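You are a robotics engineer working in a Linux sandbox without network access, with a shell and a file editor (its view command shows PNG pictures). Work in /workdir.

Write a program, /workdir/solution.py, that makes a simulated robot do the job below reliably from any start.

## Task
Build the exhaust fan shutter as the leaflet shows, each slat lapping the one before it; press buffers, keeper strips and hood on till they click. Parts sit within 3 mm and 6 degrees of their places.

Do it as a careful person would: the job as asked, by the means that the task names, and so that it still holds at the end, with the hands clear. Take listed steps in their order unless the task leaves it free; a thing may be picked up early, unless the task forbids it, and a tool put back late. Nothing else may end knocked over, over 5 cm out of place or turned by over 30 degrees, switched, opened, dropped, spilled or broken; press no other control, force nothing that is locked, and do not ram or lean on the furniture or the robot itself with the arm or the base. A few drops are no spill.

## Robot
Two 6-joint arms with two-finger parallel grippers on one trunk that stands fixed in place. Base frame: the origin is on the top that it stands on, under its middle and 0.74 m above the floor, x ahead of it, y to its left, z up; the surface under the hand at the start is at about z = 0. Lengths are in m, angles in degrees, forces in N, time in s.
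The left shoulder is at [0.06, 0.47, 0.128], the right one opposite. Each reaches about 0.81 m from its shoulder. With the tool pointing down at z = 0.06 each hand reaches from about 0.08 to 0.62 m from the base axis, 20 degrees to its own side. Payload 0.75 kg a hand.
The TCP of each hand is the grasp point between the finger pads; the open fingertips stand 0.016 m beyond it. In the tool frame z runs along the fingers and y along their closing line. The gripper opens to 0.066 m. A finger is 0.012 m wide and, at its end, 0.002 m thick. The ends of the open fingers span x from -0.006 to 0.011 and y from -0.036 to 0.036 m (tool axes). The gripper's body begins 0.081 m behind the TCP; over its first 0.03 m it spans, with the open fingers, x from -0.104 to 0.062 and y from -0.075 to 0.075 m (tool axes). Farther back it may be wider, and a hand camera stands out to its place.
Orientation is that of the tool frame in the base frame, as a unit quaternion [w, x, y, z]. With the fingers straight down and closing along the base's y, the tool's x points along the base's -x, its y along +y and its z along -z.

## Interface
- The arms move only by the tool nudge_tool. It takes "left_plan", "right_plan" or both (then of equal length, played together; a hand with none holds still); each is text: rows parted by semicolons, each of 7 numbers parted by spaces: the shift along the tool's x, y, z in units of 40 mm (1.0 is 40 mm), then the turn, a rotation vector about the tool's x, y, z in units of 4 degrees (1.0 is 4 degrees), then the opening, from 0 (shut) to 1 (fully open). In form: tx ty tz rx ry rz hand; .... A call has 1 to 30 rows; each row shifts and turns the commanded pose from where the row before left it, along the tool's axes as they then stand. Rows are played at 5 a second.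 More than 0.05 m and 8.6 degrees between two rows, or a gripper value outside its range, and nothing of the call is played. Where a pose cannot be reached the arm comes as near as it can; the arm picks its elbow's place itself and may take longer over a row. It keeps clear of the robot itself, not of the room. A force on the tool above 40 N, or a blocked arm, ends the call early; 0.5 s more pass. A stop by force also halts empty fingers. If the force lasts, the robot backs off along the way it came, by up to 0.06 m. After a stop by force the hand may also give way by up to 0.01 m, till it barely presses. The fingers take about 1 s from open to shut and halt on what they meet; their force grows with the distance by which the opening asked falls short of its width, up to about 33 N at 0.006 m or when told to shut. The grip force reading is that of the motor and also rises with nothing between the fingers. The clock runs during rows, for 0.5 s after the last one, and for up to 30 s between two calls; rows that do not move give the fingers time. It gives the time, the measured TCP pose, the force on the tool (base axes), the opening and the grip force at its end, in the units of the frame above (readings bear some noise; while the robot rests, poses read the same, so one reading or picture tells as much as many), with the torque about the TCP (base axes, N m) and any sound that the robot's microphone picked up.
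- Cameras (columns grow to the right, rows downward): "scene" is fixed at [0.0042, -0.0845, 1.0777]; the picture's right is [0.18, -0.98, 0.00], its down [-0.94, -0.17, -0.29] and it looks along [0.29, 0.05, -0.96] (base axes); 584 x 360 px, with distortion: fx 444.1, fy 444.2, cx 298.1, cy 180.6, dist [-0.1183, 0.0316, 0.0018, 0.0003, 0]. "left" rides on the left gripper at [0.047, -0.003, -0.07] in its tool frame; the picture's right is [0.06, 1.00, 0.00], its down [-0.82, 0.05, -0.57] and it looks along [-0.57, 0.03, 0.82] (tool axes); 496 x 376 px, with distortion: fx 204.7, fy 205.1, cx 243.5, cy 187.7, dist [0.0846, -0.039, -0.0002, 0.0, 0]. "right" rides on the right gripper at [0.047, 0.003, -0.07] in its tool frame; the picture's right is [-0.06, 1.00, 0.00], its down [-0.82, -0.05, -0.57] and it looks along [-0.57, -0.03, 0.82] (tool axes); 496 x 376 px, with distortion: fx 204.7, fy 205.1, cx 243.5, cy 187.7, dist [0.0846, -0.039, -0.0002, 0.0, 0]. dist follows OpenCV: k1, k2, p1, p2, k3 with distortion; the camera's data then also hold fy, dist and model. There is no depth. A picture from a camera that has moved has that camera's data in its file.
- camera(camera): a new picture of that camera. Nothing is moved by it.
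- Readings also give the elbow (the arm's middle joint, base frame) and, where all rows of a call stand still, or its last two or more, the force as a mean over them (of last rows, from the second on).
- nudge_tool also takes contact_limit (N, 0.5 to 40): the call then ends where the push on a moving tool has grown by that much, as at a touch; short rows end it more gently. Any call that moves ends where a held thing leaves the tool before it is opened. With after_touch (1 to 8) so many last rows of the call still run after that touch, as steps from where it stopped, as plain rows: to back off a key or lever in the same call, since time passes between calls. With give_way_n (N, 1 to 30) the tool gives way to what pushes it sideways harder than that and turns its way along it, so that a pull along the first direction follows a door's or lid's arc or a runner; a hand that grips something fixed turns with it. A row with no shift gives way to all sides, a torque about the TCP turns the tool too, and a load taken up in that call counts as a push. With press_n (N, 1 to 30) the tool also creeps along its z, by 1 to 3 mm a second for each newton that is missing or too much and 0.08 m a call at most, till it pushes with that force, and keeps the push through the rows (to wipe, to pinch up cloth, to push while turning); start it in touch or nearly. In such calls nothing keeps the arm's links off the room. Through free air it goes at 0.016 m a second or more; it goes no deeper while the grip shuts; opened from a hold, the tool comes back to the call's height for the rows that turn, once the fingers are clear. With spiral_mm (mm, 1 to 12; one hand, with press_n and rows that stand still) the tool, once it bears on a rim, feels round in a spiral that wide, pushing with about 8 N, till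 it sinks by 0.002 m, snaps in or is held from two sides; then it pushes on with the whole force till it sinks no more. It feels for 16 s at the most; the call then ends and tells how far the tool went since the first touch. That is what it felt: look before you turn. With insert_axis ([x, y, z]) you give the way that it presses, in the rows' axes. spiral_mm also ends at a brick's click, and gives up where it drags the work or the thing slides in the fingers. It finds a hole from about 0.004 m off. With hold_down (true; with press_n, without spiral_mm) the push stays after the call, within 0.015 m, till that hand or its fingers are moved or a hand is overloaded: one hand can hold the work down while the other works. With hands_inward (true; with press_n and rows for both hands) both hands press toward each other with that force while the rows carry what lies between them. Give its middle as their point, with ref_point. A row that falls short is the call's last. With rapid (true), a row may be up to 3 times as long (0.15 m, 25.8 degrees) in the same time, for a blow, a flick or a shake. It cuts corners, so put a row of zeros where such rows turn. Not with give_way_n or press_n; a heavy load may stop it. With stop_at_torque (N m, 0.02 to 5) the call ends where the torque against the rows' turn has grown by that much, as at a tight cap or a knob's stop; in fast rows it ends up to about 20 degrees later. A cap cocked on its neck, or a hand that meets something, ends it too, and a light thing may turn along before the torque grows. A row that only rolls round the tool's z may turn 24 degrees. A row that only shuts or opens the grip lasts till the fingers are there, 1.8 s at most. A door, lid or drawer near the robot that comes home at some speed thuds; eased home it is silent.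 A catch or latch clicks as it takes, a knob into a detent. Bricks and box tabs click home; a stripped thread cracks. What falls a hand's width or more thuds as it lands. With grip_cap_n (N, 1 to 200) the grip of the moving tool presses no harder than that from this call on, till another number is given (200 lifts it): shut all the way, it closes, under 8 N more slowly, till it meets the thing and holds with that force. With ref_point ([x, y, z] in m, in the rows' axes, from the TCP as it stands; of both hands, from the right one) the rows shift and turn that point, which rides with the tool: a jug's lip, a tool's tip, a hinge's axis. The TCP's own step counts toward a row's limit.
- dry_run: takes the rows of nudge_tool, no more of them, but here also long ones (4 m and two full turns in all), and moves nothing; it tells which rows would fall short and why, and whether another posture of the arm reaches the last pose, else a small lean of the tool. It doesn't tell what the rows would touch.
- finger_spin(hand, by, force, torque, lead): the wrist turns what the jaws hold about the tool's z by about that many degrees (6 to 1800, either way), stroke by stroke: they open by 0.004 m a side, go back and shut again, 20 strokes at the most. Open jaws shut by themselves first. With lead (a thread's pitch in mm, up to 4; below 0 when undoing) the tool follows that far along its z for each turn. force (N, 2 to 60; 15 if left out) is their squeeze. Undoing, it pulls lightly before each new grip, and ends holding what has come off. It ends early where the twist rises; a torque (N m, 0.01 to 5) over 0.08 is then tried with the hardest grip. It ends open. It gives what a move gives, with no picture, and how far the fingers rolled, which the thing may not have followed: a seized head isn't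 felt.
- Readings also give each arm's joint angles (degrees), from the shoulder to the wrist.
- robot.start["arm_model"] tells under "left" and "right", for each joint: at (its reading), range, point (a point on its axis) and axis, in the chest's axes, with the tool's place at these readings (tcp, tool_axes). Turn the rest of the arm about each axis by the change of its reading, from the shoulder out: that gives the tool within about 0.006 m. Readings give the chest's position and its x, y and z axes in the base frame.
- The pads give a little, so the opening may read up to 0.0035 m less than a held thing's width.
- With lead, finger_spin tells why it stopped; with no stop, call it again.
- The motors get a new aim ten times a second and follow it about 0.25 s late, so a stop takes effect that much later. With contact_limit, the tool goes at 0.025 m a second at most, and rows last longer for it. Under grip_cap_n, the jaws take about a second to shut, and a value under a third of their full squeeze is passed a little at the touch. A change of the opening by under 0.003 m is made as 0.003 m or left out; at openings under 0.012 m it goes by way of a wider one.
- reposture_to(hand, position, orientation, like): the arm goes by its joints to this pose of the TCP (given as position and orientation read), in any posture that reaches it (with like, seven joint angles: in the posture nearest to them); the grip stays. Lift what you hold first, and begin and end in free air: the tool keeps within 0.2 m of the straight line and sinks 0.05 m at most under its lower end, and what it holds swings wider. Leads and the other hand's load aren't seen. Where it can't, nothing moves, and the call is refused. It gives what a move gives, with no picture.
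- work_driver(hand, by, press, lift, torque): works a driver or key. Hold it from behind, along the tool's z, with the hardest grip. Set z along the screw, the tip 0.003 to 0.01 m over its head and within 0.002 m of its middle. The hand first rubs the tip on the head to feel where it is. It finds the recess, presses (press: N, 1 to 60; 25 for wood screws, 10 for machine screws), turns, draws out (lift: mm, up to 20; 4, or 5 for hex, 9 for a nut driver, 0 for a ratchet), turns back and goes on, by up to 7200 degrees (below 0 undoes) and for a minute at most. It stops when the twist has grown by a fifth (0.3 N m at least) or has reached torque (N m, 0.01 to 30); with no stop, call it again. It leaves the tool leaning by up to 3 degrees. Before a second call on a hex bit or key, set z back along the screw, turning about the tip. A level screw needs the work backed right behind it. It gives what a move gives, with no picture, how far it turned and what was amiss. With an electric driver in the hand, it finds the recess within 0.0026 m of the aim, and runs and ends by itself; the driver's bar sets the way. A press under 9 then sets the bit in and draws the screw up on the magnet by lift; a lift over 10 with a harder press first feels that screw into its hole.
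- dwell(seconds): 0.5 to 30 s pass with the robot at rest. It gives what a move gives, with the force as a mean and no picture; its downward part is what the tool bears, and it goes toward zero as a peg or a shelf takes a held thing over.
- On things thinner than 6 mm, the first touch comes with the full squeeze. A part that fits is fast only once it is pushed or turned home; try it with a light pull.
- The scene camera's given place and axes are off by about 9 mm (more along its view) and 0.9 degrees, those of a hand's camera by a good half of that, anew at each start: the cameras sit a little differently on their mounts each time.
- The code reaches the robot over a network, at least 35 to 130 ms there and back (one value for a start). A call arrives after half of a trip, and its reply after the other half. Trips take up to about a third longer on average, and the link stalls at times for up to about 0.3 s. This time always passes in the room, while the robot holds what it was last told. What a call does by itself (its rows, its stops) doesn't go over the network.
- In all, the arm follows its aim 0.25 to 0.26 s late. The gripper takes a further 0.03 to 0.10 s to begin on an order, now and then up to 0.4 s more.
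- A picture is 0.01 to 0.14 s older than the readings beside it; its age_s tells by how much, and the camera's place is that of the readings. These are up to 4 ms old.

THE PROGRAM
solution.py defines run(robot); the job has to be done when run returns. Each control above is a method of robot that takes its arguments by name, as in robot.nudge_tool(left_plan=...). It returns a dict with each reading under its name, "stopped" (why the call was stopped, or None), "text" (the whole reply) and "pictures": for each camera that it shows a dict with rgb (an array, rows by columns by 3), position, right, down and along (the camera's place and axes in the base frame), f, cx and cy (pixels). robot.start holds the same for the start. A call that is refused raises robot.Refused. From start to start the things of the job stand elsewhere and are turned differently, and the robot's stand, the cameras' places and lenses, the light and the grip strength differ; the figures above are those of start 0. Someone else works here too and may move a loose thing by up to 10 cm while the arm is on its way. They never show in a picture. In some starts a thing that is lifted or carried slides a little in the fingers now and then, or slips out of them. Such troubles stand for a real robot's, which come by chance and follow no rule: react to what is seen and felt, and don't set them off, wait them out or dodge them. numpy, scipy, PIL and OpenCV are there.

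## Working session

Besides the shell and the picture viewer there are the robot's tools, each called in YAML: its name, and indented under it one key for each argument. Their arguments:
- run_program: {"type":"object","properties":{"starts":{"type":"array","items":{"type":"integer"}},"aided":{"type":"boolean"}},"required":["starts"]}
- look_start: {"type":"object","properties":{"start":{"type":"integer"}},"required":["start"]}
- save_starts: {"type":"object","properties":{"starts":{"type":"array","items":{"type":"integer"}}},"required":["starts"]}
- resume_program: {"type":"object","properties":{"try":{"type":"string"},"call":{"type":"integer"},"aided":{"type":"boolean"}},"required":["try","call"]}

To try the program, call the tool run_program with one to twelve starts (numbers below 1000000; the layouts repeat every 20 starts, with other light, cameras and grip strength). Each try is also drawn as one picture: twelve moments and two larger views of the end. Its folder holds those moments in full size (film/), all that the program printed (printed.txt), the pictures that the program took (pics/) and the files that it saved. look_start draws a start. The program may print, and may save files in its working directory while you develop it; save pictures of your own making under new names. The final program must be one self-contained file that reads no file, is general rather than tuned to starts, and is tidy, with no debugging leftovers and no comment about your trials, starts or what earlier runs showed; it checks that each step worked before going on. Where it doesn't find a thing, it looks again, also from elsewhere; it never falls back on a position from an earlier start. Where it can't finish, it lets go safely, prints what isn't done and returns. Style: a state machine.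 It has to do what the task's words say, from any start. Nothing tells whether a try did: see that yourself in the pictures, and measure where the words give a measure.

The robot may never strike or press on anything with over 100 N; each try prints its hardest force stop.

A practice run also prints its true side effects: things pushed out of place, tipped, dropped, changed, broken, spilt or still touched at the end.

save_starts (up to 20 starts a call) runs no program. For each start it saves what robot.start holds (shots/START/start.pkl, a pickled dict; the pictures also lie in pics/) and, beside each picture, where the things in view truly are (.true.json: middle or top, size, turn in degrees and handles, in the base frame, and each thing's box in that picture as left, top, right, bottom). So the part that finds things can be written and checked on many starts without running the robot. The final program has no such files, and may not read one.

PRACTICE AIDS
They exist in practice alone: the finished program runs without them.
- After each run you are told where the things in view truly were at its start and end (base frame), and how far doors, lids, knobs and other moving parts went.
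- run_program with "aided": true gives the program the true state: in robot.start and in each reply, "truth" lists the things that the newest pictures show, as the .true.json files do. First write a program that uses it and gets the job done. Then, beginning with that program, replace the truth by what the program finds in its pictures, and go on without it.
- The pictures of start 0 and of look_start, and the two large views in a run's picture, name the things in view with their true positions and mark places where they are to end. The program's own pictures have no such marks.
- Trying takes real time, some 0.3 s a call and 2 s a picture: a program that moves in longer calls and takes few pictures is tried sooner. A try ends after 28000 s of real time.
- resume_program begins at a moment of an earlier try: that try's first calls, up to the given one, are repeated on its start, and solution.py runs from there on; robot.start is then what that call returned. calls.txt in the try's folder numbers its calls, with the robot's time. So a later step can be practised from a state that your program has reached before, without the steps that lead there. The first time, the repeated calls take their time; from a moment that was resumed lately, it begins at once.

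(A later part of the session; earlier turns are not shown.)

View /workdir/v/sheet_scene0.png

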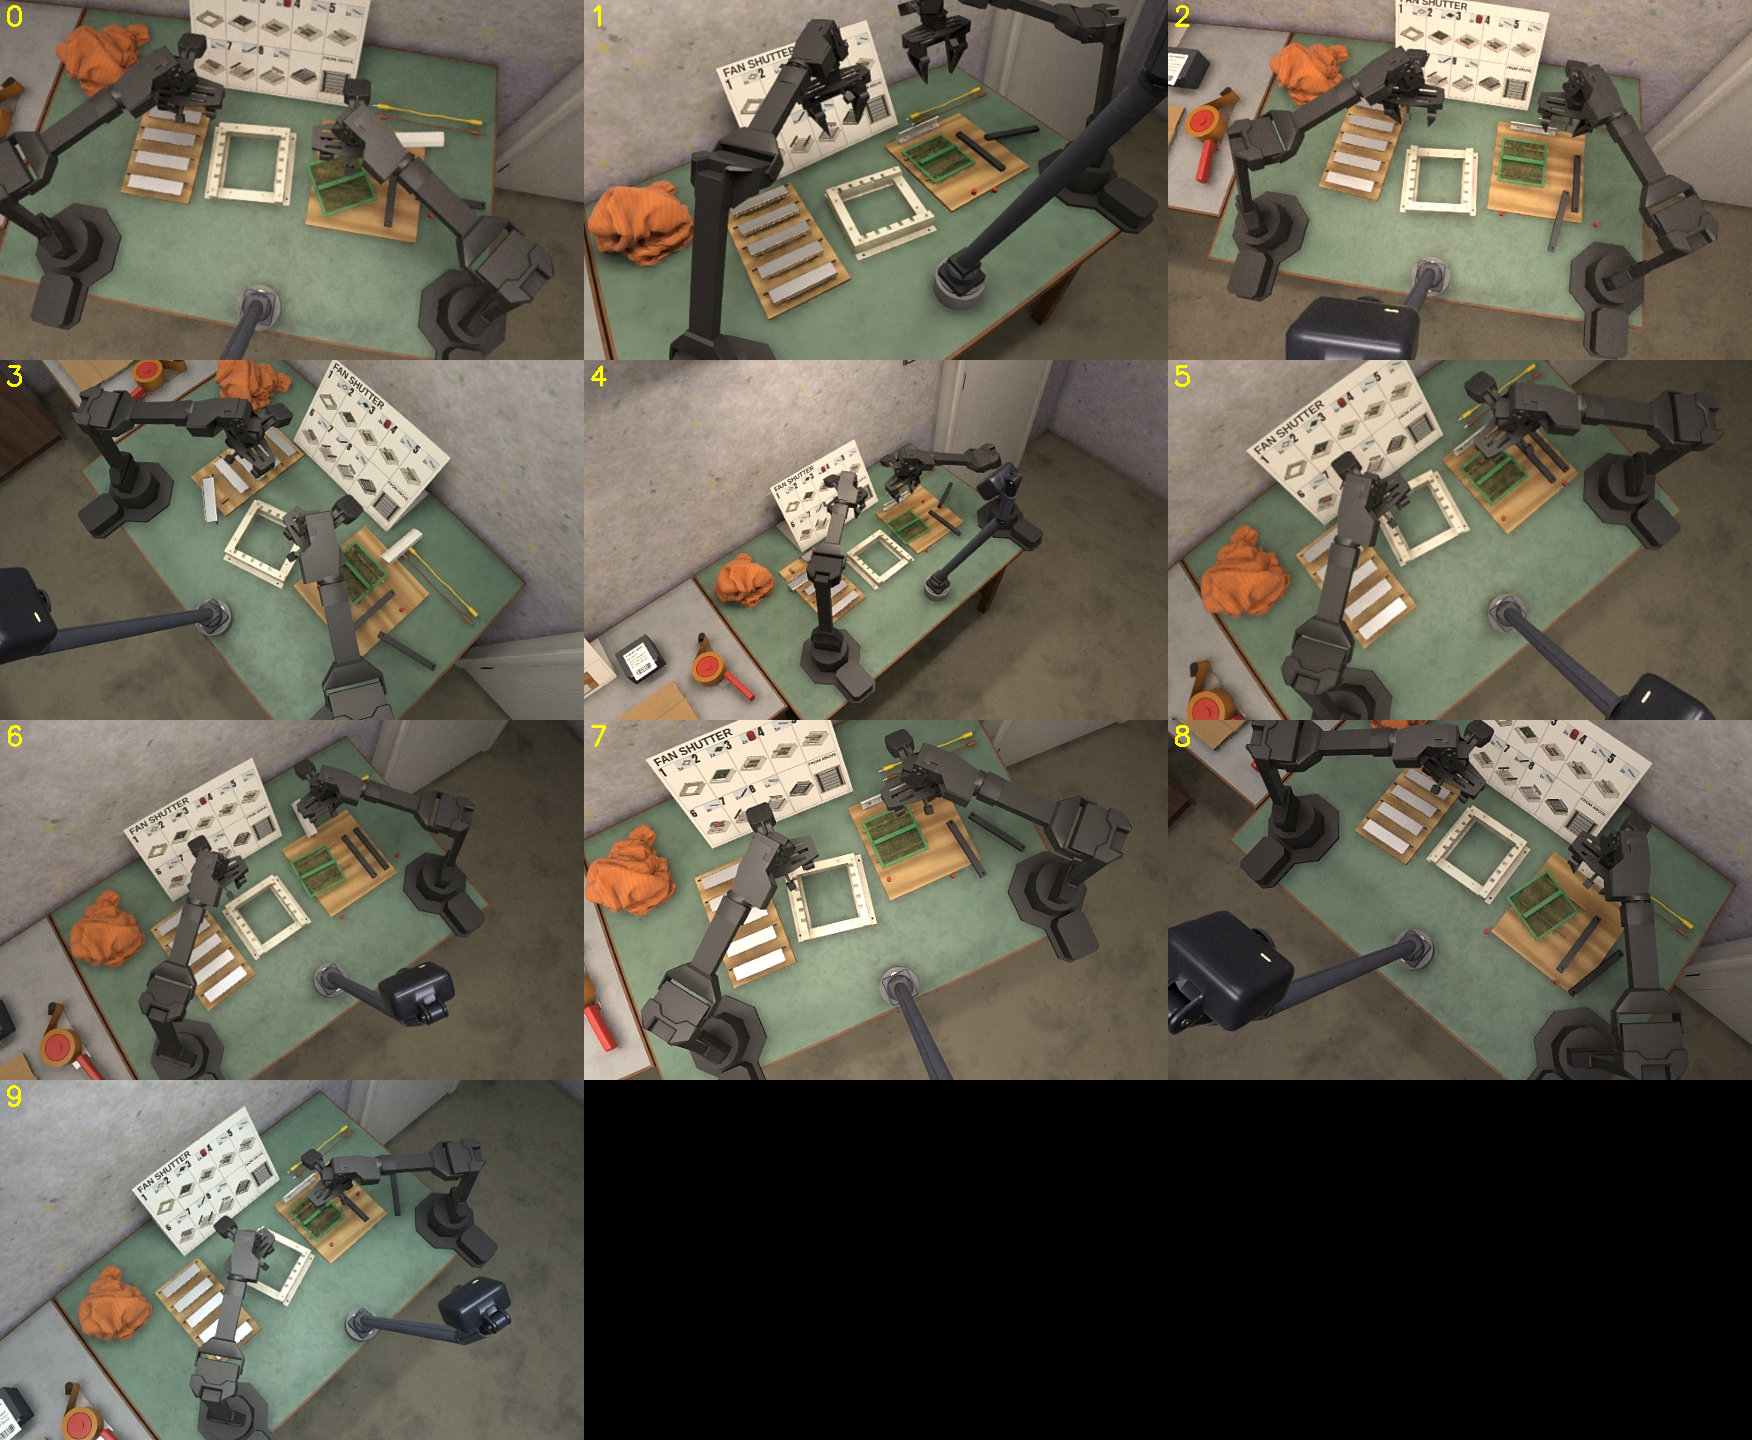

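View /workdir/v/sheet_scene1.png

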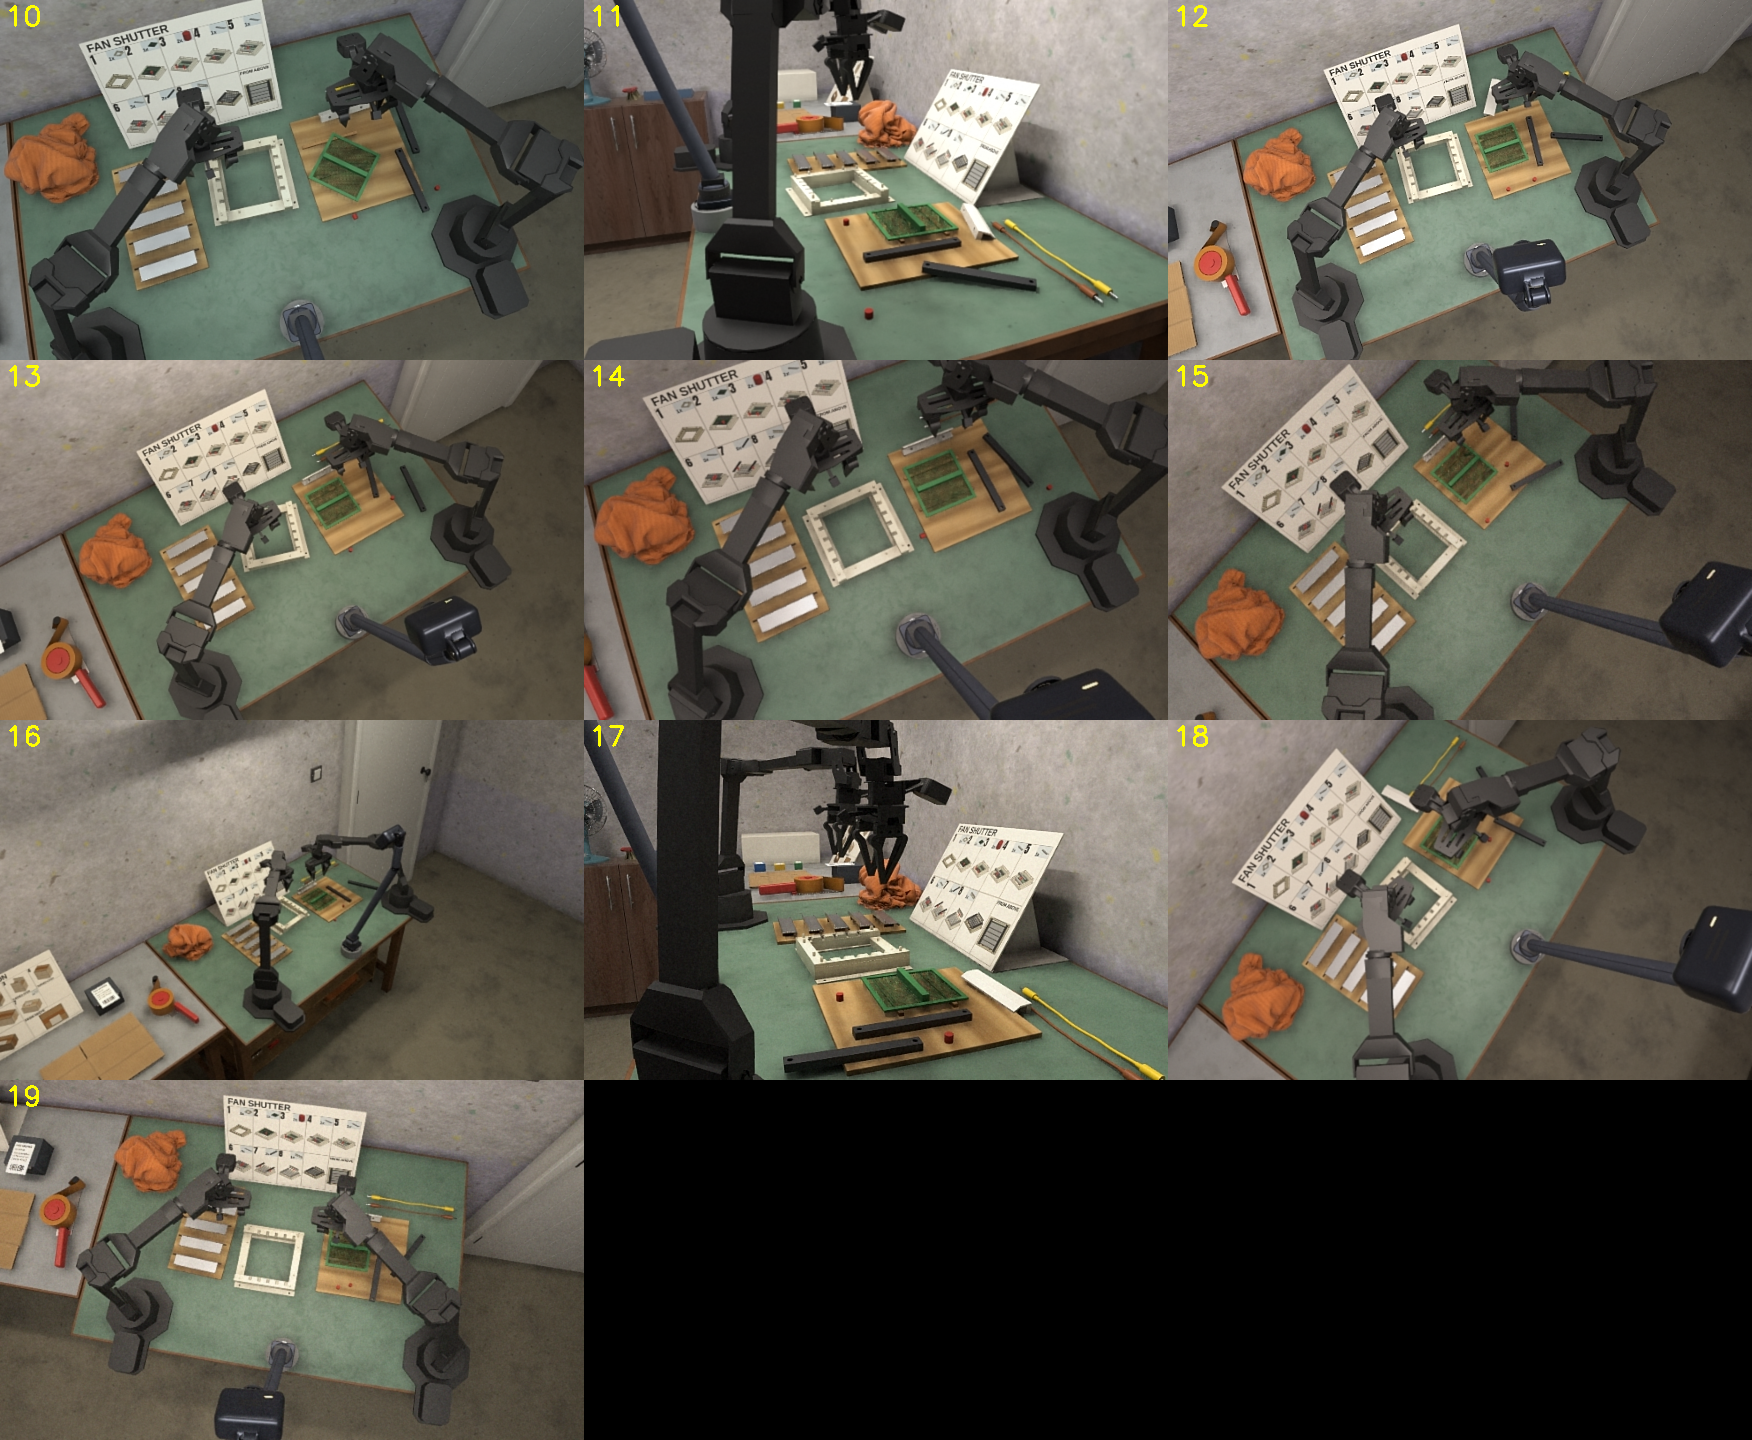

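```bash
cd /workdir; python3 - <<'E'
import json,pickle,collections
by=collections.defaultdict(list)
for s in range(20):
    seen=[]
    for c in ['scene','left','right']:
        for t in json.load(open(f'/workdir/shots/{s}/pics/000_{c}.true.json'))['things']:
            k=(t['name'],tuple(t['centre']))
            if k in seen: continue
            seen.append(k)
            by[t['name']].append((s,t))
for n,l in by.items():
    print('==',n,l[0][1].get('size'), set(k for s,t in l for k in t))
    if n=='shutter slat':
        for s in range(20):
            print(s,[ (t['centre'],t['yaw'],t['tilt']) for ss,t in l if ss==s][::1])
    elif n in('shutter frame','insect screen','rubber buffer','keeper strip','rain hood','trim board','slat board','leaflet'):
        for s,t in l: print('  ',s,t['centre'],t.get('yaw'),t.get('tilt'),t.get('foot_top_z'))
E
```

```text
== shutter frame [0.212, 0.192, 0.043] {'name', 'tilt', 'centre', 'yaw', 'size', 'foot_top_z', 'box'}
   0 [0.337, 0.089, 0.022] -85.0 0 [0.0, 0.043]
   1 [0.259, 0.019, 0.022] -9.0 0 [0.0, 0.043]
   2 [0.271, 0.023, 0.022] 96.0 0 [0.0, 0.043]
   3 [0.257, 0.071, 0.022] 22.0 0 [0.0, 0.043]
   4 [0.255, 0.068, 0.022] -90.0 0 [0.0, 0.043]
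   5 [0.347, 0.02, 0.022] -100.0 0 [0.0, 0.043]
   6 [0.279, 0.045, 0.022] -89.0 0 [0.0, 0.043]
   7 [0.285, 0.072, 0.022] -101.0 0 [0.0, 0.043]
   8 [0.306, 0.036, 0.022] -88.0 0 [0.0, 0.043]
   9 [0.333, 0.072, 0.022] -160.0 0 [0.0, 0.043]
   10 [0.366, 0.022, 0.022] -94.0 0 [0.0, 0.043]
   11 [0.272, 0.076, 0.022] 6.0 0 [0.0, 0.043]
   12 [0.336, 0.028, 0.022] -96.0 0 [0.0, 0.043]
   13 [0.368, 0.076, 0.022] 73.0 0 [0.0, 0.043]
   14 [0.279, 0.029, 0.022] -88.0 0 [0.0, 0.043]
   15 [0.331, 0.083, 0.022] -91.0 0 [0.0, 0.043]
   16 [0.412, 0.068, 0.022] -87.0 0 [0.0, 0.043]
   17 [0.31, 0.062, 0.022] 94.0 0 [0.0, 0.043]
   18 [0.365, 0.071, 0.022] -7.0 0 [0.0, 0.043]
   19 [0.29, 0.091, 0.022] 180.0 0 [0.0, 0.043]
== shutter slat [0.161, 0.037, 0.014] {'name', 'tilt', 'centre', 'yaw', 'size', 'foot_top_z', 'box'}
0 [([0.242, 0.31, 0.024], -90.0, 0), ([0.306, 0.31, 0.024], -90.0, 0), ([0.37, 0.31, 0.024], -90.0, 0), ([0.434, 0.31, 0.024], -90.0, 0), ([0.498, 0.31, 0.024], -90.0, 0)]
1 [([0.175, 0.256, 0.024], -93.0, 0), ([0.239, 0.253, 0.024], -93.0, 0), ([0.302, 0.249, 0.024], -93.0, 0), ([0.366, 0.246, 0.024], -93.0, 0), ([0.43, 0.243, 0.024], -93.0, 0)]
2 [([0.224, 0.274, 0.024], -95.0, 0), ([0.288, 0.269, 0.024], -95.0, 0), ([0.352, 0.264, 0.024], -95.0, 0), ([0.416, 0.259, 0.024], -95.0, 0), ([0.479, 0.254, 0.024], -95.0, 0)]
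3 [([0.207, 0.293, 0.017], -124.0, 13), ([0.305, 0.31, 0.024], -90.0, 0), ([0.369, 0.31, 0.024], -90.0, 0), ([0.433, 0.31, 0.024], -90.0, 0), ([0.497, 0.31, 0.024], -90.0, 0)]
4 [([0.185, 0.313, 0.024], -89.0, 0), ([0.249, 0.315, 0.024], -89.0, 0), ([0.313, 0.317, 0.024], -89.0, 0), ([0.373, 0.352, 0.023], 91.0, 5), ([0.446, 0.237, 0.019], -86.0, 9)]
5 [([0.192, 0.26, 0.024], -90.0, 0), ([0.256, 0.26, 0.024], -90.0, 0), ([0.32, 0.26, 0.024], -90.0, 0), ([0.384, 0.26, 0.024], -90.0, 0), ([0.448, 0.26, 0.024], -90.0, 0)]
6 [([0.17, 0.264, 0.024], -86.0, 0), ([0.234, 0.268, 0.024], -86.0, 0), ([0.297, 0.272, 0.024], -86.0, 0), ([0.361, 0.277, 0.024], -86.0, 0), ([0.425, 0.281, 0.024], -86.0, 0)]
7 [([0.198, 0.308, 0.024], -92.0, 0), ([0.262, 0.306, 0.024], -92.0, 0), ([0.326, 0.305, 0.024], -92.0, 0), ([0.39, 0.303, 0.024], -92.0, 0), ([0.454, 0.301, 0.024], -92.0, 0)]
8 [([0.184, 0.26, 0.024], -86.0, 0), ([0.248, 0.265, 0.024], -86.0, 0), ([0.312, 0.27, 0.024], -86.0, 0), ([0.376, 0.274, 0.024], -86.0, 0), ([0.44, 0.279, 0.024], -86.0, 0)]
9 [([0.232, 0.324, 0.024], -90.0, 0), ([0.296, 0.324, 0.024], -90.0, 0), ([0.36, 0.325, 0.024], -90.0, 0), ([0.424, 0.325, 0.024], -90.0, 0), ([0.488, 0.325, 0.024], -90.0, 0)]
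10 [([0.214, 0.265, 0.024], -89.0, 0), ([0.278, 0.266, 0.024], -89.0, 0), ([0.342, 0.268, 0.024], -89.0, 0), ([0.406, 0.27, 0.024], -89.0, 0), ([0.47, 0.271, 0.024], -89.0, 0)]
11 [([0.224, 0.324, 0.024], -90.0, 0), ([0.288, 0.324, 0.024], -90.0, 0), ([0.352, 0.324, 0.024], -90.0, 0), ([0.416, 0.323, 0.024], -90.0, 0), ([0.48, 0.323, 0.024], -90.0, 0)]
12 [([0.159, 0.257, 0.024], -88.0, 0), ([0.223, 0.259, 0.024], -88.0, 0), ([0.287, 0.262, 0.024], -88.0, 0), ([0.351, 0.265, 0.024], -88.0, 0), ([0.415, 0.267, 0.024], -88.0, 0)]
13 [([0.218, 0.321, 0.024], -89.0, 0), ([0.282, 0.322, 0.024], -89.0, 0), ([0.346, 0.322, 0.024], -89.0, 0), ([0.41, 0.323, 0.024], -89.0, 0), ([0.474, 0.324, 0.024], -89.0, 0)]
14 [([0.164, 0.25, 0.024], -88.0, 0), ([0.228, 0.252, 0.024], -88.0, 0), ([0.291, 0.255, 0.024], -88.0, 0), ([0.355, 0.257, 0.024], -88.0, 0), ([0.419, 0.259, 0.024], -88.0, 0)]
15 [([0.233, 0.318, 0.024], -93.0, 0), ([0.296, 0.315, 0.024], -93.0, 0), ([0.36, 0.312, 0.024], -93.0, 0), ([0.424, 0.309, 0.024], -93.0, 0), ([0.488, 0.306, 0.024], -93.0, 0)]
16 [([0.219, 0.291, 0.024], -88.0, 0), ([0.282, 0.293, 0.024], -88.0, 0), ([0.346, 0.295, 0.024], -88.0, 0), ([0.41, 0.296, 0.024], -88.0, 0), ([0.474, 0.298, 0.024], -88.0, 0)]
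17 [([0.203, 0.297, 0.024], -91.0, 0), ([0.267, 0.296, 0.024], -91.0, 0), ([0.331, 0.296, 0.024], -91.0, 0), ([0.395, 0.295, 0.024], -91.0, 0), ([0.459, 0.295, 0.024], -91.0, 0)]
18 [([0.241, 0.31, 0.024], -90.0, 0), ([0.305, 0.31, 0.024], -90.0, 0), ([0.369, 0.31, 0.024], -90.0, 0), ([0.433, 0.31, 0.024], -90.0, 0), ([0.497, 0.31, 0.024], -90.0, 0)]
19 [([0.235, 0.319, 0.024], -93.0, 0), ([0.299, 0.316, 0.024], -93.0, 0), ([0.363, 0.312, 0.024], -93.0, 0), ([0.433, 0.293, 0.024], -95.0, 0), ([0.491, 0.305, 0.024], -93.0, 0)]
== insect screen [0.137, 0.141, 0.016] {'name', 'tilt', 'centre', 'yaw', 'size', 'foot_top_z', 'box'}
   0 [0.327, -0.14, 0.024] -61.0 0 [0.016, 0.032]
   1 [0.315, -0.205, 0.024] -90.0 0 [0.016, 0.032]
   2 [0.365, -0.205, 0.024] -90.0 0 [0.016, 0.032]
   3 [0.377, -0.162, 0.024] -91.0 0 [0.016, 0.032]
   4 [0.294, -0.129, 0.024] 85.0 1 [0.014, 0.033]
   5 [0.316, -0.219, 0.024] -89.0 0 [0.016, 0.032]
   6 [0.309, -0.175, 0.023] 84.0 1 [0.015, 0.032]
   7 [0.365, -0.155, 0.024] -90.0 0 [0.016, 0.032]
   8 [0.297, -0.182, 0.024] -18.0 0 [0.016, 0.032]
   9 [0.365, -0.155, 0.024] -90.0 0 [0.016, 0.032]
   10 [0.328, -0.218, 0.024] -134.0 0 [0.016, 0.032]
   11 [0.365, -0.155, 0.024] -90.0 0 [0.016, 0.032]
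   12 [0.314, -0.203, 0.024] -92.0 0 [0.016, 0.032]
   13 [0.365, -0.155, 0.024] -90.0 0 [0.016, 0.032]
   14 [0.315, -0.205, 0.024] -90.0 0 [0.016, 0.032]
   15 [0.37, -0.17, 0.024] -93.0 0 [0.016, 0.032]
   16 [0.365, -0.155, 0.024] -90.0 0 [0.016, 0.032]
   17 [0.365, -0.155, 0.024] -90.0 0 [0.016, 0.032]
   18 [0.365, -0.155, 0.024] -90.0 0 [0.016, 0.032]
   19 [0.365, -0.155, 0.024] -90.0 0 [0.016, 0.032]
== rubber buffer [0.012, 0.012, 0.012] {'name', 'tilt', 'centre', 'yaw', 'size', 'foot_top_z', 'box'}
   0 [0.462, -0.103, 0.015] -167.0 0 [0.009, 0.021]
   0 [0.285, -0.37, 0.006] -96.0 0 [0.0, 0.012]
   1 [0.172, -0.2, 0.015] -166.0 0 [0.009, 0.021]
   1 [0.153, -0.253, 0.006] 3.0 0 [0.0, 0.012]
   3 [0.275, -0.125, 0.015] 150.0 0 [0.009, 0.021]
   3 [0.403, -0.326, 0.015] -80.0 0 [0.009, 0.021]
   4 [0.357, -0.282, 0.015] 170.0 0 [0.009, 0.021]
   5 [0.199, -0.156, 0.015] 84.0 0 [0.009, 0.021]
   7 [0.263, -0.091, 0.015] -37.0 0 [0.009, 0.021]
   8 [0.162, -0.329, 0.015] -76.0 0 [0.009, 0.021]
   9 [0.256, -0.118, 0.015] -74.0 0 [0.009, 0.021]
   9 [0.329, -0.315, 0.015] -104.0 0 [0.009, 0.021]
   10 [0.199, -0.201, 0.006] 99.0 90 [-0.001, 0.013]
   10 [0.207, -0.428, 0.006] 143.0 0 [0.0, 0.012]
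   11 [0.245, -0.115, 0.015] -90.0 0 [0.009, 0.021]
   11 [0.203, -0.406, 0.006] 83.0 0 [0.0, 0.012]
   13 [0.281, -0.337, 0.015] 35.0 0 [0.009, 0.021]
   14 [0.21, -0.111, 0.006] 176.0 88 [-0.002, 0.014]
   14 [0.197, -0.461, 0.006] 104.0 0 [0.0, 0.012]
   15 [0.228, -0.102, 0.015] -72.0 0 [0.009, 0.021]
   15 [0.292, -0.269, 0.015] 53.0 0 [0.009, 0.021]
   16 [0.238, -0.21, 0.015] -70.0 0 [0.009, 0.021]
   17 [0.244, -0.146, 0.015] -152.0 0 [0.009, 0.021]
   17 [0.355, -0.318, 0.015] 88.0 0 [0.009, 0.021]
   18 [0.2, -0.111, 0.006] 158.0 0 [0.0, 0.012]
   18 [0.265, -0.222, 0.015] 58.0 0 [0.009, 0.021]
   19 [0.245, -0.175, 0.015] -90.0 0 [0.009, 0.021]
== keeper strip [0.018, 0.176, 0.012] {'name', 'tilt', 'centre', 'yaw', 'size', 'foot_top_z', 'box'}
   0 [0.325, -0.267, 0.015] -90.0 0 [0.009, 0.021]
   0 [0.327, -0.415, 0.011] -178.0 3 [0.0, 0.022]
   1 [0.275, -0.317, 0.015] -90.0 0 [0.009, 0.021]
   1 [0.282, -0.451, 0.011] -15.0 3 [0.0, 0.023]
   2 [0.205, -0.323, 0.015] -99.0 6 [0.0, 0.029]
   2 [0.325, -0.367, 0.015] -90.0 0 [0.009, 0.021]
   3 [0.335, -0.273, 0.015] -91.0 0 [0.009, 0.021]
   3 [0.335, -0.414, 0.011] 16.0 3 [0.0, 0.022]
   4 [0.207, -0.263, 0.015] 92.0 0 [0.009, 0.021]
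   4 [0.318, -0.387, 0.012] 24.0 4 [0.0, 0.024]
   5 [0.279, -0.332, 0.015] -89.0 0 [0.009, 0.021]
   5 [0.28, -0.382, 0.015] -89.0 0 [0.009, 0.021]
   6 [0.275, -0.317, 0.015] -90.0 0 [0.009, 0.021]
   6 [0.275, -0.367, 0.015] -90.0 0 [0.009, 0.021]
   7 [0.263, -0.416, 0.006] -58.0 0 [0.0, 0.012]
   7 [0.254, -0.315, 0.015] -84.0 0 [0.009, 0.021]
   8 [0.275, -0.317, 0.015] -90.0 0 [0.009, 0.021]
   8 [0.244, -0.395, 0.014] -106.0 15 [0.0, 0.028]
   9 [0.325, -0.267, 0.015] -90.0 0 [0.009, 0.021]
   9 [0.249, -0.42, 0.006] 50.0 0 [0.0, 0.012]
   10 [0.4, -0.417, 0.006] 88.0 0 [0.0, 0.012]
   10 [0.245, -0.37, 0.015] 92.0 0 [0.009, 0.021]
   11 [0.325, -0.267, 0.015] -90.0 0 [0.009, 0.021]
   11 [0.389, -0.376, 0.012] 56.0 6 [0.0, 0.023]
   12 [0.297, -0.313, 0.015] 79.0 0 [0.009, 0.021]
   12 [0.259, -0.452, 0.011] 157.0 3 [0.0, 0.022]
   13 [0.392, -0.323, 0.015] 70.0 0 [0.009, 0.021]
   13 [0.278, -0.422, 0.006] -100.0 0 [0.0, 0.012]
   14 [0.275, -0.317, 0.015] -90.0 0 [0.009, 0.021]
   14 [0.303, -0.396, 0.014] -73.0 14 [0.0, 0.028]
   15 [0.206, -0.3, 0.015] -21.0 14 [0.0, 0.029]
   15 [0.38, -0.412, 0.011] 39.0 4 [0.0, 0.022]
   16 [0.325, -0.267, 0.015] -90.0 0 [0.009, 0.021]
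   16 [0.29, -0.433, 0.006] -66.0 0 [0.0, 0.012]
   17 [0.325, -0.267, 0.015] -90.0 0 [0.009, 0.021]
   17 [0.226, -0.317, 0.015] -92.0 0 [0.009, 0.021]
   18 [0.2, -0.295, 0.014] -83.0 5 [0.0, 0.028]
   18 [0.355, -0.378, 0.011] -120.0 6 [0.0, 0.022]
   19 [0.292, -0.253, 0.015] -93.0 0 [0.009, 0.021]
   19 [0.37, -0.346, 0.014] 59.0 9 [0.0, 0.028]
== rain hood [0.138, 0.018, 0.036] {'name', 'tilt', 'centre', 'yaw', 'size', 'foot_top_z', 'box'}
   0 [0.472, -0.314, 0.016] -78.0 105 [0.002, 0.029]
   1 [0.425, -0.225, 0.027] -90.0 0 [0.009, 0.045]
   2 [0.475, -0.225, 0.027] -90.0 0 [0.009, 0.045]
   3 [0.535, -0.197, 0.017] 178.0 112 [0.002, 0.033]
   4 [0.43, -0.183, 0.027] -93.0 0 [0.009, 0.045]
   5 [0.427, -0.236, 0.027] -89.0 0 [0.009, 0.045]
   6 [0.488, -0.247, 0.018] 170.0 109 [0.002, 0.033]
   7 [0.475, -0.175, 0.027] -90.0 0 [0.009, 0.045]
   8 [0.456, -0.256, 0.011] 90.0 119 [-0.006, 0.027]
   9 [0.475, -0.175, 0.027] -90.0 0 [0.009, 0.045]
   10 [0.485, -0.269, 0.012] 93.0 125 [-0.006, 0.03]
   11 [0.488, -0.201, 0.016] 74.0 105 [0.002, 0.029]
   12 [0.495, -0.249, 0.011] -35.0 82 [0.0, 0.023]
   13 [0.475, -0.175, 0.027] -90.0 0 [0.009, 0.045]
   14 [0.425, -0.225, 0.027] -90.0 0 [0.009, 0.045]
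   15 [0.479, -0.194, 0.027] -93.0 0 [0.009, 0.045]
   16 [0.475, -0.175, 0.027] -90.0 0 [0.009, 0.045]
   17 [0.492, -0.206, 0.014] -82.0 87 [0.0, 0.029]
   18 [0.573, -0.192, 0.011] 3.0 82 [0.0, 0.023]
   19 [0.475, -0.175, 0.027] -90.0 0 [0.009, 0.045]
== trim board [0.27, 0.28, 0.016] {'name', 'tilt', 'centre', 'yaw', 'size', 'foot_top_z', 'box'}
   0 [0.35, -0.205, 0.008] -90.0 0 [0.0, 0.016]
   1 [0.3, -0.255, 0.008] -90.0 0 [0.0, 0.016]
   2 [0.35, -0.255, 0.008] -90.0 0 [0.0, 0.016]
   3 [0.361, -0.211, 0.008] -91.0 0 [0.0, 0.016]
   4 [0.303, -0.207, 0.008] -93.0 0 [0.0, 0.016]
   5 [0.303, -0.269, 0.008] -89.0 0 [0.0, 0.016]
   6 [0.3, -0.255, 0.008] -90.0 0 [0.0, 0.016]
   7 [0.35, -0.205, 0.008] -90.0 0 [0.0, 0.016]
   8 [0.3, -0.255, 0.008] -90.0 0 [0.0, 0.016]
   9 [0.35, -0.205, 0.008] -90.0 0 [0.0, 0.016]
   10 [0.35, -0.255, 0.008] -90.0 0 [0.0, 0.016]
   11 [0.35, -0.205, 0.008] -90.0 0 [0.0, 0.016]
   12 [0.298, -0.252, 0.008] -92.0 0 [0.0, 0.016]
   13 [0.35, -0.205, 0.008] -90.0 0 [0.0, 0.016]
   14 [0.3, -0.255, 0.008] -90.0 0 [0.0, 0.016]
   15 [0.353, -0.219, 0.008] -93.0 0 [0.0, 0.016]
   16 [0.35, -0.205, 0.008] -90.0 0 [0.0, 0.016]
   17 [0.35, -0.205, 0.008] -90.0 0 [0.0, 0.016]
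   18 [0.35, -0.205, 0.008] -90.0 0 [0.0, 0.016]
   19 [0.35, -0.205, 0.008] -90.0 0 [0.0, 0.016]
== slat board [0.18, 0.32, 0.021] {'name', 'tilt', 'centre', 'yaw', 'size', 'foot_top_z', 'box'}
   0 [0.37, 0.31, 0.011] -90.0 0 [0.0, 0.021]
   1 [0.303, 0.249, 0.011] -93.0 0 [0.0, 0.021]
   2 [0.352, 0.264, 0.011] -95.0 0 [0.0, 0.021]
   3 [0.37, 0.31, 0.011] -90.0 0 [0.0, 0.021]
   4 [0.313, 0.317, 0.011] -89.0 0 [0.0, 0.021]
   5 [0.32, 0.26, 0.011] -90.0 0 [0.0, 0.021]
   6 [0.298, 0.272, 0.011] -86.0 0 [0.0, 0.021]
   7 [0.326, 0.305, 0.011] -92.0 0 [0.0, 0.021]
   8 [0.313, 0.27, 0.011] -86.0 0 [0.0, 0.021]
   9 [0.361, 0.325, 0.011] -90.0 0 [0.0, 0.021]
   10 [0.342, 0.268, 0.011] -89.0 0 [0.0, 0.021]
   11 [0.353, 0.324, 0.011] -90.0 0 [0.0, 0.021]
   12 [0.288, 0.262, 0.011] -88.0 0 [0.0, 0.021]
   13 [0.347, 0.322, 0.011] -89.0 0 [0.0, 0.021]
   16 [0.347, 0.295, 0.011] -88.0 0 [0.0, 0.021]
   17 [0.331, 0.296, 0.011] -91.0 0 [0.0, 0.021]
   18 [0.37, 0.31, 0.011] -90.0 0 [0.0, 0.021]
   19 [0.364, 0.312, 0.011] -93.0 0 [0.0, 0.021]
== brown plug [0.012, 0.012, 0.054] {'name', 'tilt', 'centre', 'yaw', 'size', 'foot_top_z', 'box'}
== leaflet [0.42, 0.193, 0.265] {'name', 'tilt', 'centre', 'yaw', 'size', 'foot_top_z', 'box'}
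   0 [0.635, 0.075, 0.133] -90.0 0 [0.0, 0.265]
   1 [0.59, 0.003, 0.133] -88.0 0 [0.0, 0.265]
   3 [0.635, 0.075, 0.133] -90.0 0 [0.0, 0.265]
   4 [0.588, 0.073, 0.133] -89.0 0 [0.0, 0.265]
   5 [0.593, 0.029, 0.133] -90.0 0 [0.0, 0.265]
   10 [0.639, 0.094, 0.133] -91.0 0 [0.0, 0.265]
   11 [0.628, 0.103, 0.133] -90.0 0 [0.0, 0.265]
   12 [0.585, 0.025, 0.133] -90.0 0 [0.0, 0.265]
   14 [0.586, 0.135, 0.133] -93.0 0 [0.0, 0.265]
   16 [0.63, 0.114, 0.133] -91.0 0 [0.0, 0.265]
   18 [0.635, 0.075, 0.133] -90.0 0 [0.0, 0.265]
   19 [0.643, 0.073, 0.133] -89.0 0 [0.0, 0.265]
== yellow plug [0.012, 0.012, 0.054] {'name', 'tilt', 'centre', 'yaw', 'size', 'foot_top_z', 'box'}
== brown lead None {'top_z', 'name', 'centre', 'corners', 'box'}
== yellow lead None {'centre', 'corners', 'top_z', 'name'}
```

```bash
cd /workdir; cat > lib0.py <<'E'
import numpy as np, pickle, time
from scipy.spatial.transform import Rotation as Rot
def qR(q): return Rot.from_quat([q[1],q[2],q[3],q[0]]).as_matrix()
def Rq(R):
    x,y,z,w=Rot.from_matrix(R).as_quat(); return [w,x,y,z]
DOWN=np.diag([-1.,1,-1])
def Rz(d): return Rot.from_euler('z',d,degrees=True).as_matrix()
def Ry(d): return Rot.from_euler('y',d,degrees=True).as_matrix()
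def Rx(d): return Rot.from_euler('x',d,degrees=True).as_matrix()
class Arm:
    def __init__(s,robot,side,log):
        s.r=robot; s.side=side; s.log=log
        s.last=robot.start
        s.p=np.array(robot.start[side+'_position']); s.R=qR(robot.start[side+'_orientation']); s.g=robot.start[side+'_gripper_width']/0.066
        s.g=min(1,max(0,s.g))
    def meas(s): return np.array(s.last[s.side+'_position']),qR(s.last[s.side+'_orientation'])
    def rows(s,p,R,g=None,step=0.03,rstep=7,hold=0):
        g=s.g if g is None else g
        rv=Rot.from_matrix(s.R.T@R).as_rotvec()
        n=int(max(1,np.ceil(np.linalg.norm(p-s.p)/step),np.ceil(np.degrees(np.linalg.norm(rv))/rstep)))
        out=[];Rc=s.R.copy();d=(p-s.p)/n;dR=Rot.from_rotvec(rv/n).as_matrix()
        for i in range(n):
            out.append(list(Rc.T@d/0.04)+list(np.degrees(rv/n)/4)+[g]); Rc=Rc@dR
        out+=[[0]*6+[g]]*hold
        s.p=np.array(p,float);s.R=R.copy();s.g=g
        return out
    def play(s,rows,**kw):
        for i in range(0,len(rows),30):
            t=';'.join(' '.join('%.5f'%v for v in r) for r in rows[i:i+30])
            s.last=s.r.nudge_tool(**{s.side+'_plan':t},**kw)
            s.log.append(s.last)
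        p,R=s.meas()
        print(s.side,'cmd',s.p.round(4),'err',((p-s.p)*1000).round(1),'rot',np.degrees(Rot.from_matrix(R@s.R.T).as_rotvec()).round(2),'F',s.last[s.side+'_wrist_force'],'w',s.last[s.side+'_gripper_width'],s.last['stopped'],list(s.last.get('pictures',{})))
        return s.last
    def go(s,p,R=None,g=None,step=0.03,hold=0,**kw):
        return s.play(s.rows(np.array(p,float),s.R if R is None else R,g,step=step,hold=hold),**kw)
    def pic(s):
        r=s.r.camera(camera=s.side); s.log.append(r); return r['pictures'][s.side]
E
cat > solution.py <<'E'
import sys; sys.path.insert(0,'/workdir')
exec(open('/workdir/lib0.py').read())
def run(robot):
    log=[robot.start]
    L=Arm(robot,'left',log); R=Arm(robot,'right',log)
    r=R.go([0.28,-0.28,0.22],DOWN)
    print(r['text']); print(r.keys())
    R.go([0.28,-0.28,0.22],DOWN)
    R.go([0.28,-0.28,0.22],DOWN)
    r=R.r.camera(camera='right'); print(r['text'],r.keys())
    for z,x in((0.22,0.53),(0.13,0.48)):
        for y in (0.23,0.15,0.07,-0.01,-0.08):
            L.go([x,y,z],Ry(-25)@DOWN); L.pic()
    L.go([0.36,0.09,0.2],DOWN)
    for p in ([0.36,0.09,0.14],[0.40,0.09,0.09],[0.33,0.09,0.09],[0.33,0.15,0.075],[0.33,0.03,0.075],[0.42,0.15,0.075],[0.42,0.03,0.075],[0.27,0.15,0.075],[0.27,0.09,0.075],[0.27,0.03,0.075]):
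        L.go(p,DOWN); L.pic()
    pickle.dump(log,open('log.pkl','wb'))
E
```

```text
(no output)
```

run_program:
  starts: [0]
  aided: true

```text
start 0: the program ran to its end; ended at 34 s after 45 calls; force stops 0; side effects: none; picture: runs/003_start0/film.png
truly, at the start (base frame, m): shutter frame middle [0.337, 0.089, 0.022], turned -85.0 degrees; shutter slat middle [0.242, 0.31, 0.024], turned -90.0 degrees; shutter slat middle [0.306, 0.31, 0.024], turned -90.0 degrees; shutter slat middle [0.37, 0.31, 0.024], turned -90.0 degrees; shutter slat middle [0.434, 0.31, 0.024], turned -90.0 degrees; shutter slat middle [0.498, 0.31, 0.024], turned -90.0 degrees; insect screen middle [0.327, -0.14, 0.024], turned -61.0 degrees; rubber buffer middle [0.462, -0.103, 0.015], turned -167.0 degrees; rubber buffer middle [0.285, -0.37, 0.006], turned -96.0 degrees; keeper strip middle [0.325, -0.267, 0.015], turned -90.0 degrees; keeper strip middle [0.327, -0.415, 0.011], turned -178.0 degrees; rain hood middle [0.472, -0.314, 0.016], turned -78.0 degrees; trim board middle [0.35, -0.205, 0.008], turned -90.0 degrees; slat board middle [0.37, 0.31, 0.011], turned -90.0 degrees; brown plug middle [0.525, -0.218, 0.006], turned 0.0 degrees; leaflet middle [0.635, 0.075, 0.133], turned -90.0 degrees
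truly, at the end (base frame, m): shutter frame middle [0.337, 0.089, 0.022], turned -85.0 degrees; shutter slat middle [0.242, 0.31, 0.024], turned -90.0 degrees; shutter slat middle [0.306, 0.31, 0.024], turned -90.0 degrees; shutter slat middle [0.37, 0.31, 0.024], turned -90.0 degrees; shutter slat middle [0.434, 0.31, 0.024], turned -90.0 degrees; shutter slat middle [0.498, 0.31, 0.024], turned -90.0 degrees; insect screen middle [0.327, -0.14, 0.024], turned -61.0 degrees; rubber buffer middle [0.462, -0.103, 0.015], turned -167.0 degrees; rubber buffer middle [0.285, -0.37, 0.006], turned -96.0 degrees; keeper strip middle [0.325, -0.267, 0.015], turned -90.0 degrees; keeper strip middle [0.327, -0.415, 0.011], turned -178.0 degrees; rain hood middle [0.472, -0.314, 0.016], turned -78.0 degrees; slat board middle [0.37, 0.31, 0.011], turned -90.0 degrees; trim board middle [0.35, -0.205, 0.008], turned -90.0 degrees; brown plug middle [0.525, -0.218, 0.006], turned 0.0 degrees; brown lead middle [0.525, -0.345, 0.003]
right cmd [ 0.28 -0.28  0.22] err [-0.4  2.6 -1.2] rot [ 0.    0.34 -0.23] F [1.3, 0.8, 1.4] w 0.066 None []
taken dict_keys(['stopped', 'text', 'taken', 'truth', 'pictures'])
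left cmd [0.53 0.23 0.22] err [-4.4 -0.2 -0.5] rot [-0.14  0.87  0.09] F [-3.8, 1.5, -0.4] w 0.066 None []
left cmd [0.53 0.15 0.22] err [-2.8 -0.7 -0.1] rot [-0.04  0.29 -0.36] F [-2.5, 4.2, -1.5] w 0.066 None []
left cmd [0.53 0.07 0.22] err [-1.3 19.5 -1.5] rot [-0.11  0.29 -0.02] F [0.6, 0.0, 0.9] w 0.066 None []
left cmd [ 0.53 -0.01  0.22] err [ -2.2 100.5   1.1] rot [-0.11  0.18 -0.02] F [-1.6, 0.6, 0.3] w 0.066 None []
left cmd [ 0.53 -0.08  0.22] err [ -2.1 170.5   1.3] rot [-0.14  0.18  0.09] F [-1.4, 1.6, -0.4] w 0.066 None []
left cmd [0.48 0.23 0.13] err [ -1.2 167.3  -6.5] rot [-0.25  0.87  0.06] F [2.4, -0.4, -0.4] w 0.066 None []
left cmd [0.48 0.15 0.13] err [ -4.4 168.1  -1.1] rot [-0.45  0.18 -0.1 ] F [-2.9, 1.7, -0.3] w 0.066 None []
left cmd [0.48 0.07 0.13] err [ -5.2 170.4   0. ] rot [-0.31  0.18 -0.19] F [-2.5, 1.8, -0.2] w 0.066 None []
left cmd [ 0.48 -0.01  0.13] err [ -4.3 170.5  -1.1] rot [-0.06  0.18 -0.25] F [-2.0, 1.6, 0.1] w 0.066 None []
left cmd [ 0.48 -0.08  0.13] err [ -2.7 170.2   0.2] rot [ 0.05  0.18 -0.22] F [-2.4, 2.6, -0.8] w 0.066 None []
left cmd [0.36 0.09 0.2 ] err [ -1.1 167.1  -4.1] rot [-0.23 -0.23 -0.23] F [1.8, -2.0, 1.6] w 0.066 None []
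left cmd [0.36 0.09 0.14] err [ -1.2 168.9   3.7] rot [-0.69 -0.34 -0.23] F [1.1, -1.1, 1.1] w 0.066 None []
left cmd [0.4  0.09 0.09] err [ -5.4 168.9   1.1] rot [-0.34  0.34 -0.11] F [-2.3, 1.4, -0.6] w 0.066 None []
left cmd [0.33 0.09 0.09] err [ -0.4 168.4  -4.3] rot [ 0.11  0.46 -0.23] F [2.5, -0.8, -0.5] w 0.066 None []
left cmd [0.33  0.15  0.075] err [ -0.7 167.5  -3.1] rot [ 0.11  0.46 -0.11] F [3.4, -1.1, -0.2] w 0.066 None []
left cmd [0.33  0.03  0.075] err [ -2.2 169.4   0.6] rot [-0.23 -0.11 -0.23] F [-1.6, 2.1, -1.3] w 0.066 None []
left cmd [0.42  0.15  0.075] err [ -3.3 166.7  -0.5] rot [-0.34  0.    0.  ] F [-2.8, 1.0, 0.1] w 0.066 None []
left cmd [0.42  0.03  0.075] err [ -4.2 168.4  -1.7] rot [-0.23  0.11 -0.34] F [-1.9, 2.1, -1.1] w 0.066 None []
left cmd [0.27  0.15  0.075] err [ -0.3 164.7  -1.9] rot [-0.11  0.23 -0.11] F [1.3, -1.7, 0.4] w 0.066 None []
left cmd [0.27  0.09  0.075] err [ -1.5 169.1  -2.2] rot [-0.34 -0.23 -0.23] F [-1.1, 1.6, 0.3] w 0.066 None []
left cmd [0.27  0.03  0.075] err [ -2.8 170.   -1.6] rot [-0.23 -0.23 -0.23] F [-1.6, 2.0, 0.0] w 0.066 None []
```

```bash
cd /workdir; ls -R runs/003_start0 | head -80; head -60 runs/003_start0/printed.txt; cat runs/003_start0/calls.txt | head -20
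```

```text
runs/003_start0:
calls.txt
film
film.png
log.pkl
pics
printed.txt
solution.py

runs/003_start0/film:
00_0s.png
01_5s.png
02_5s.png
03_13s.png
04_13s.png
05_18s.png
06_18s.png
07_24s.png
08_24s.png
09_29s.png
10_29s.png
11_34s.png

runs/003_start0/pics:
000_left.json
000_left.png
000_right.json
000_right.png
000_scene.json
000_scene.png
004_right.json
004_right.png
007_left.json
007_left.png
009_left.json
009_left.png
011_left.json
011_left.png
013_left.json
013_left.png
015_left.json
015_left.png
018_left.json
018_left.png
020_left.json
020_left.png
022_left.json
022_left.png
024_left.json
024_left.png
027_left.json
027_left.png
030_left.json
030_left.png
032_left.json
032_left.png
035_left.json
035_left.png
037_left.json
037_left.png
039_left.json
039_left.png
041_left.json
041_left.png
044_left.json
044_left.png
046_left.json
046_left.png
048_left.json
048_left.png
050_left.json
050_left.png
right cmd [ 0.28 -0.28  0.22] err [ 0.2  3.  -0.2] rot [ 0.11  0.23 -0.23] F [2.7, 1.8, 0.9] w 0.066 None []
t: 1.6
left_position: [0.3672, 0.1969, 0.2197]
left_orientation: [-0.007, 0.002, 1.0, 0.004]
left_wrist_force: [-0.3, 0.3, 0.3]
left_torque: [0.05, -0.05, 0.04]
left_gripper_width: 0.066
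left_grasp_force: 0.1
left_joint angles: [41.6, 10.7, 0.0, 77.8, 0.2, 92.4, 41.3]
left_elbow: [0.146, 0.3939, 0.4119]
right_position: [0.2802, -0.277, 0.2198]
right_orientation: [-0.002, 0.002, 1.0, 0.001]
right_wrist_force: [2.7, 1.8, 0.9]
right_torque: [-0.08, 0.03, 0.03]
right_gripper_width: 0.066
right_grasp_force: 0.0
right_joint angles: [41.1, -12.4, 0.0, 105.2, 0.3, 87.4, 41.2]
right_elbow: [0.055, -0.4738, 0.4339]
right joints allow a turn about the tool's z of: [130.0, -210.0]
chest position: [-0.0001, -0.0, 0.128]
chest axes: [[1.0, 0.0, 0.0], [0.0, 1.0, 0.0], [0.0, 0.0, 1.0]]
dict_keys(['stopped', 'text', 't', 'left_position', 'left_orientation', 'left_wrist_force', 'left_torque', 'left_gripper_width', 'left_grasp_force', 'left_joint angles', 'left_elbow', 'right_position', 'right_orientation', 'right_wrist_force', 'right_torque', 'right_gripper_width', 'right_grasp_force', 'right_joint angles', 'right_elbow', "right joints allow a turn about the tool's z of", 'chest position', 'chest axes', 'truth', 'pictures'])
right cmd [ 0.28 -0.28  0.22] err [-0.3  2.6 -1.1] rot [ 0.    0.34 -0.23] F [2.7, 1.0, 1.0] w 0.066 None []
right cmd [ 0.28 -0.28  0.22] err [-0.4  2.6 -1.2] rot [ 0.    0.34 -0.23] F [1.3, 0.8, 1.4] w 0.066 None []
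taken dict_keys(['stopped', 'text', 'taken', 'truth', 'pictures'])
left cmd [0.53 0.23 0.22] err [-4.4 -0.2 -0.5] rot [-0.14  0.87  0.09] F [-3.8, 1.5, -0.4] w 0.066 None []
left cmd [0.53 0.15 0.22] err [-2.8 -0.7 -0.1] rot [-0.04  0.29 -0.36] F [-2.5, 4.2, -1.5] w 0.066 None []
left cmd [0.53 0.07 0.22] err [-1.3 19.5 -1.5] rot [-0.11  0.29 -0.02] F [0.6, 0.0, 0.9] w 0.066 None []
left cmd [ 0.53 -0.01  0.22] err [ -2.2 100.5   1.1] rot [-0.11  0.18 -0.02] F [-1.6, 0.6, 0.3] w 0.066 None []
left cmd [ 0.53 -0.08  0.22] err [ -2.1 170.5   1.3] rot [-0.14  0.18  0.09] F [-1.4, 1.6, -0.4] w 0.066 None []
left cmd [0.48 0.23 0.13] err [ -1.2 167.3  -6.5] rot [-0.25  0.87  0.06] F [2.4, -0.4, -0.4] w 0.066 None []
left cmd [0.48 0.15 0.13] err [ -4.4 168.1  -1.1] rot [-0.45  0.18 -0.1 ] F [-2.9, 1.7, -0.3] w 0.066 None []
left cmd [0.48 0.07 0.13] err [ -5.2 170.4   0. ] rot [-0.31  0.18 -0.19] F [-2.5, 1.8, -0.2] w 0.066 None []
left cmd [ 0.48 -0.01  0.13] err [ -4.3 170.5  -1.1] rot [-0.06  0.18 -0.25] F [-2.0, 1.6, 0.1] w 0.066 None []
left cmd [ 0.48 -0.08  0.13] err [ -2.7 170.2   0.2] rot [ 0.05  0.18 -0.22] F [-2.4, 2.6, -0.8] w 0.066 None []
left cmd [0.36 0.09 0.2 ] err [ -1.1 167.1  -4.1] rot [-0.23 -0.23 -0.23] F [1.8, -2.0, 1.6] w 0.066 None []
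left cmd [0.36 0.09 0.14] err [ -1.2 168.9   3.7] rot [-0.69 -0.34 -0.23] F [1.1, -1.1, 1.1] w 0.066 None []
left cmd [0.4  0.09 0.09] err [ -5.4 168.9   1.1] rot [-0.34  0.34 -0.11] F [-2.3, 1.4, -0.6] w 0.066 None []
left cmd [0.33 0.09 0.09] err [ -0.4 168.4  -4.3] rot [ 0.11  0.46 -0.23] F [2.5, -0.8, -0.5] w 0.066 None []
left cmd [0.33  0.15  0.075] err [ -0.7 167.5  -3.1] rot [ 0.11  0.46 -0.11] F [3.4, -1.1, -0.2] w 0.066 None []
left cmd [0.33  0.03  0.075] err [ -2.2 169.4   0.6] rot [-0.23 -0.11 -0.23] F [-1.6, 2.1, -1.3] w 0.066 None []
left cmd [0.42  0.15  0.075] err [ -3.3 166.7  -0.5] rot [-0.34  0.    0.  ] F [-2.8, 1.0, 0.1] w 0.066 None []
left cmd [0.42  0.03  0.075] err [ -4.2 168.4  -1.7] rot [-0.23  0.11 -0.34] F [-1.9, 2.1, -1.1] w 0.066 None []
left cmd [0.27  0.15  0.075] err [ -0.3 164.7  -1.9] rot [-0.11  0.23 -0.11] F [1.3, -1.7, 0.4] w 0.066 None []
left cmd [0.27  0.09  0.075] err [ -1.5 169.1  -2.2] rot [-0.34 -0.23 -0.23] F [-1.1, 1.6, 0.3] w 0.066 None []
left cmd [0.27  0.03  0.075] err [ -2.8 170.   -1.6] rot [-0.23 -0.23 -0.23] F [-1.6, 2.0, 0.0] w 0.066 None []
1 1.6 s nudge_tool
2 2.4 s nudge_tool
3 3.1 s nudge_tool
4 3.2 s camera
5 5.0 s nudge_tool
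6 5.1 s camera
7 6.3 s nudge_tool
8 6.3 s camera
9 7.6 s nudge_tool
10 7.7 s camera
11 8.5 s nudge_tool
12 8.6 s camera
13 9.4 s nudge_tool
14 9.6 s camera
15 12.6 s nudge_tool
16 12.7 s camera
17 13.8 s nudge_tool
18 13.9 s camera
19 15.1 s nudge_tool
20 15.2 s camera
```

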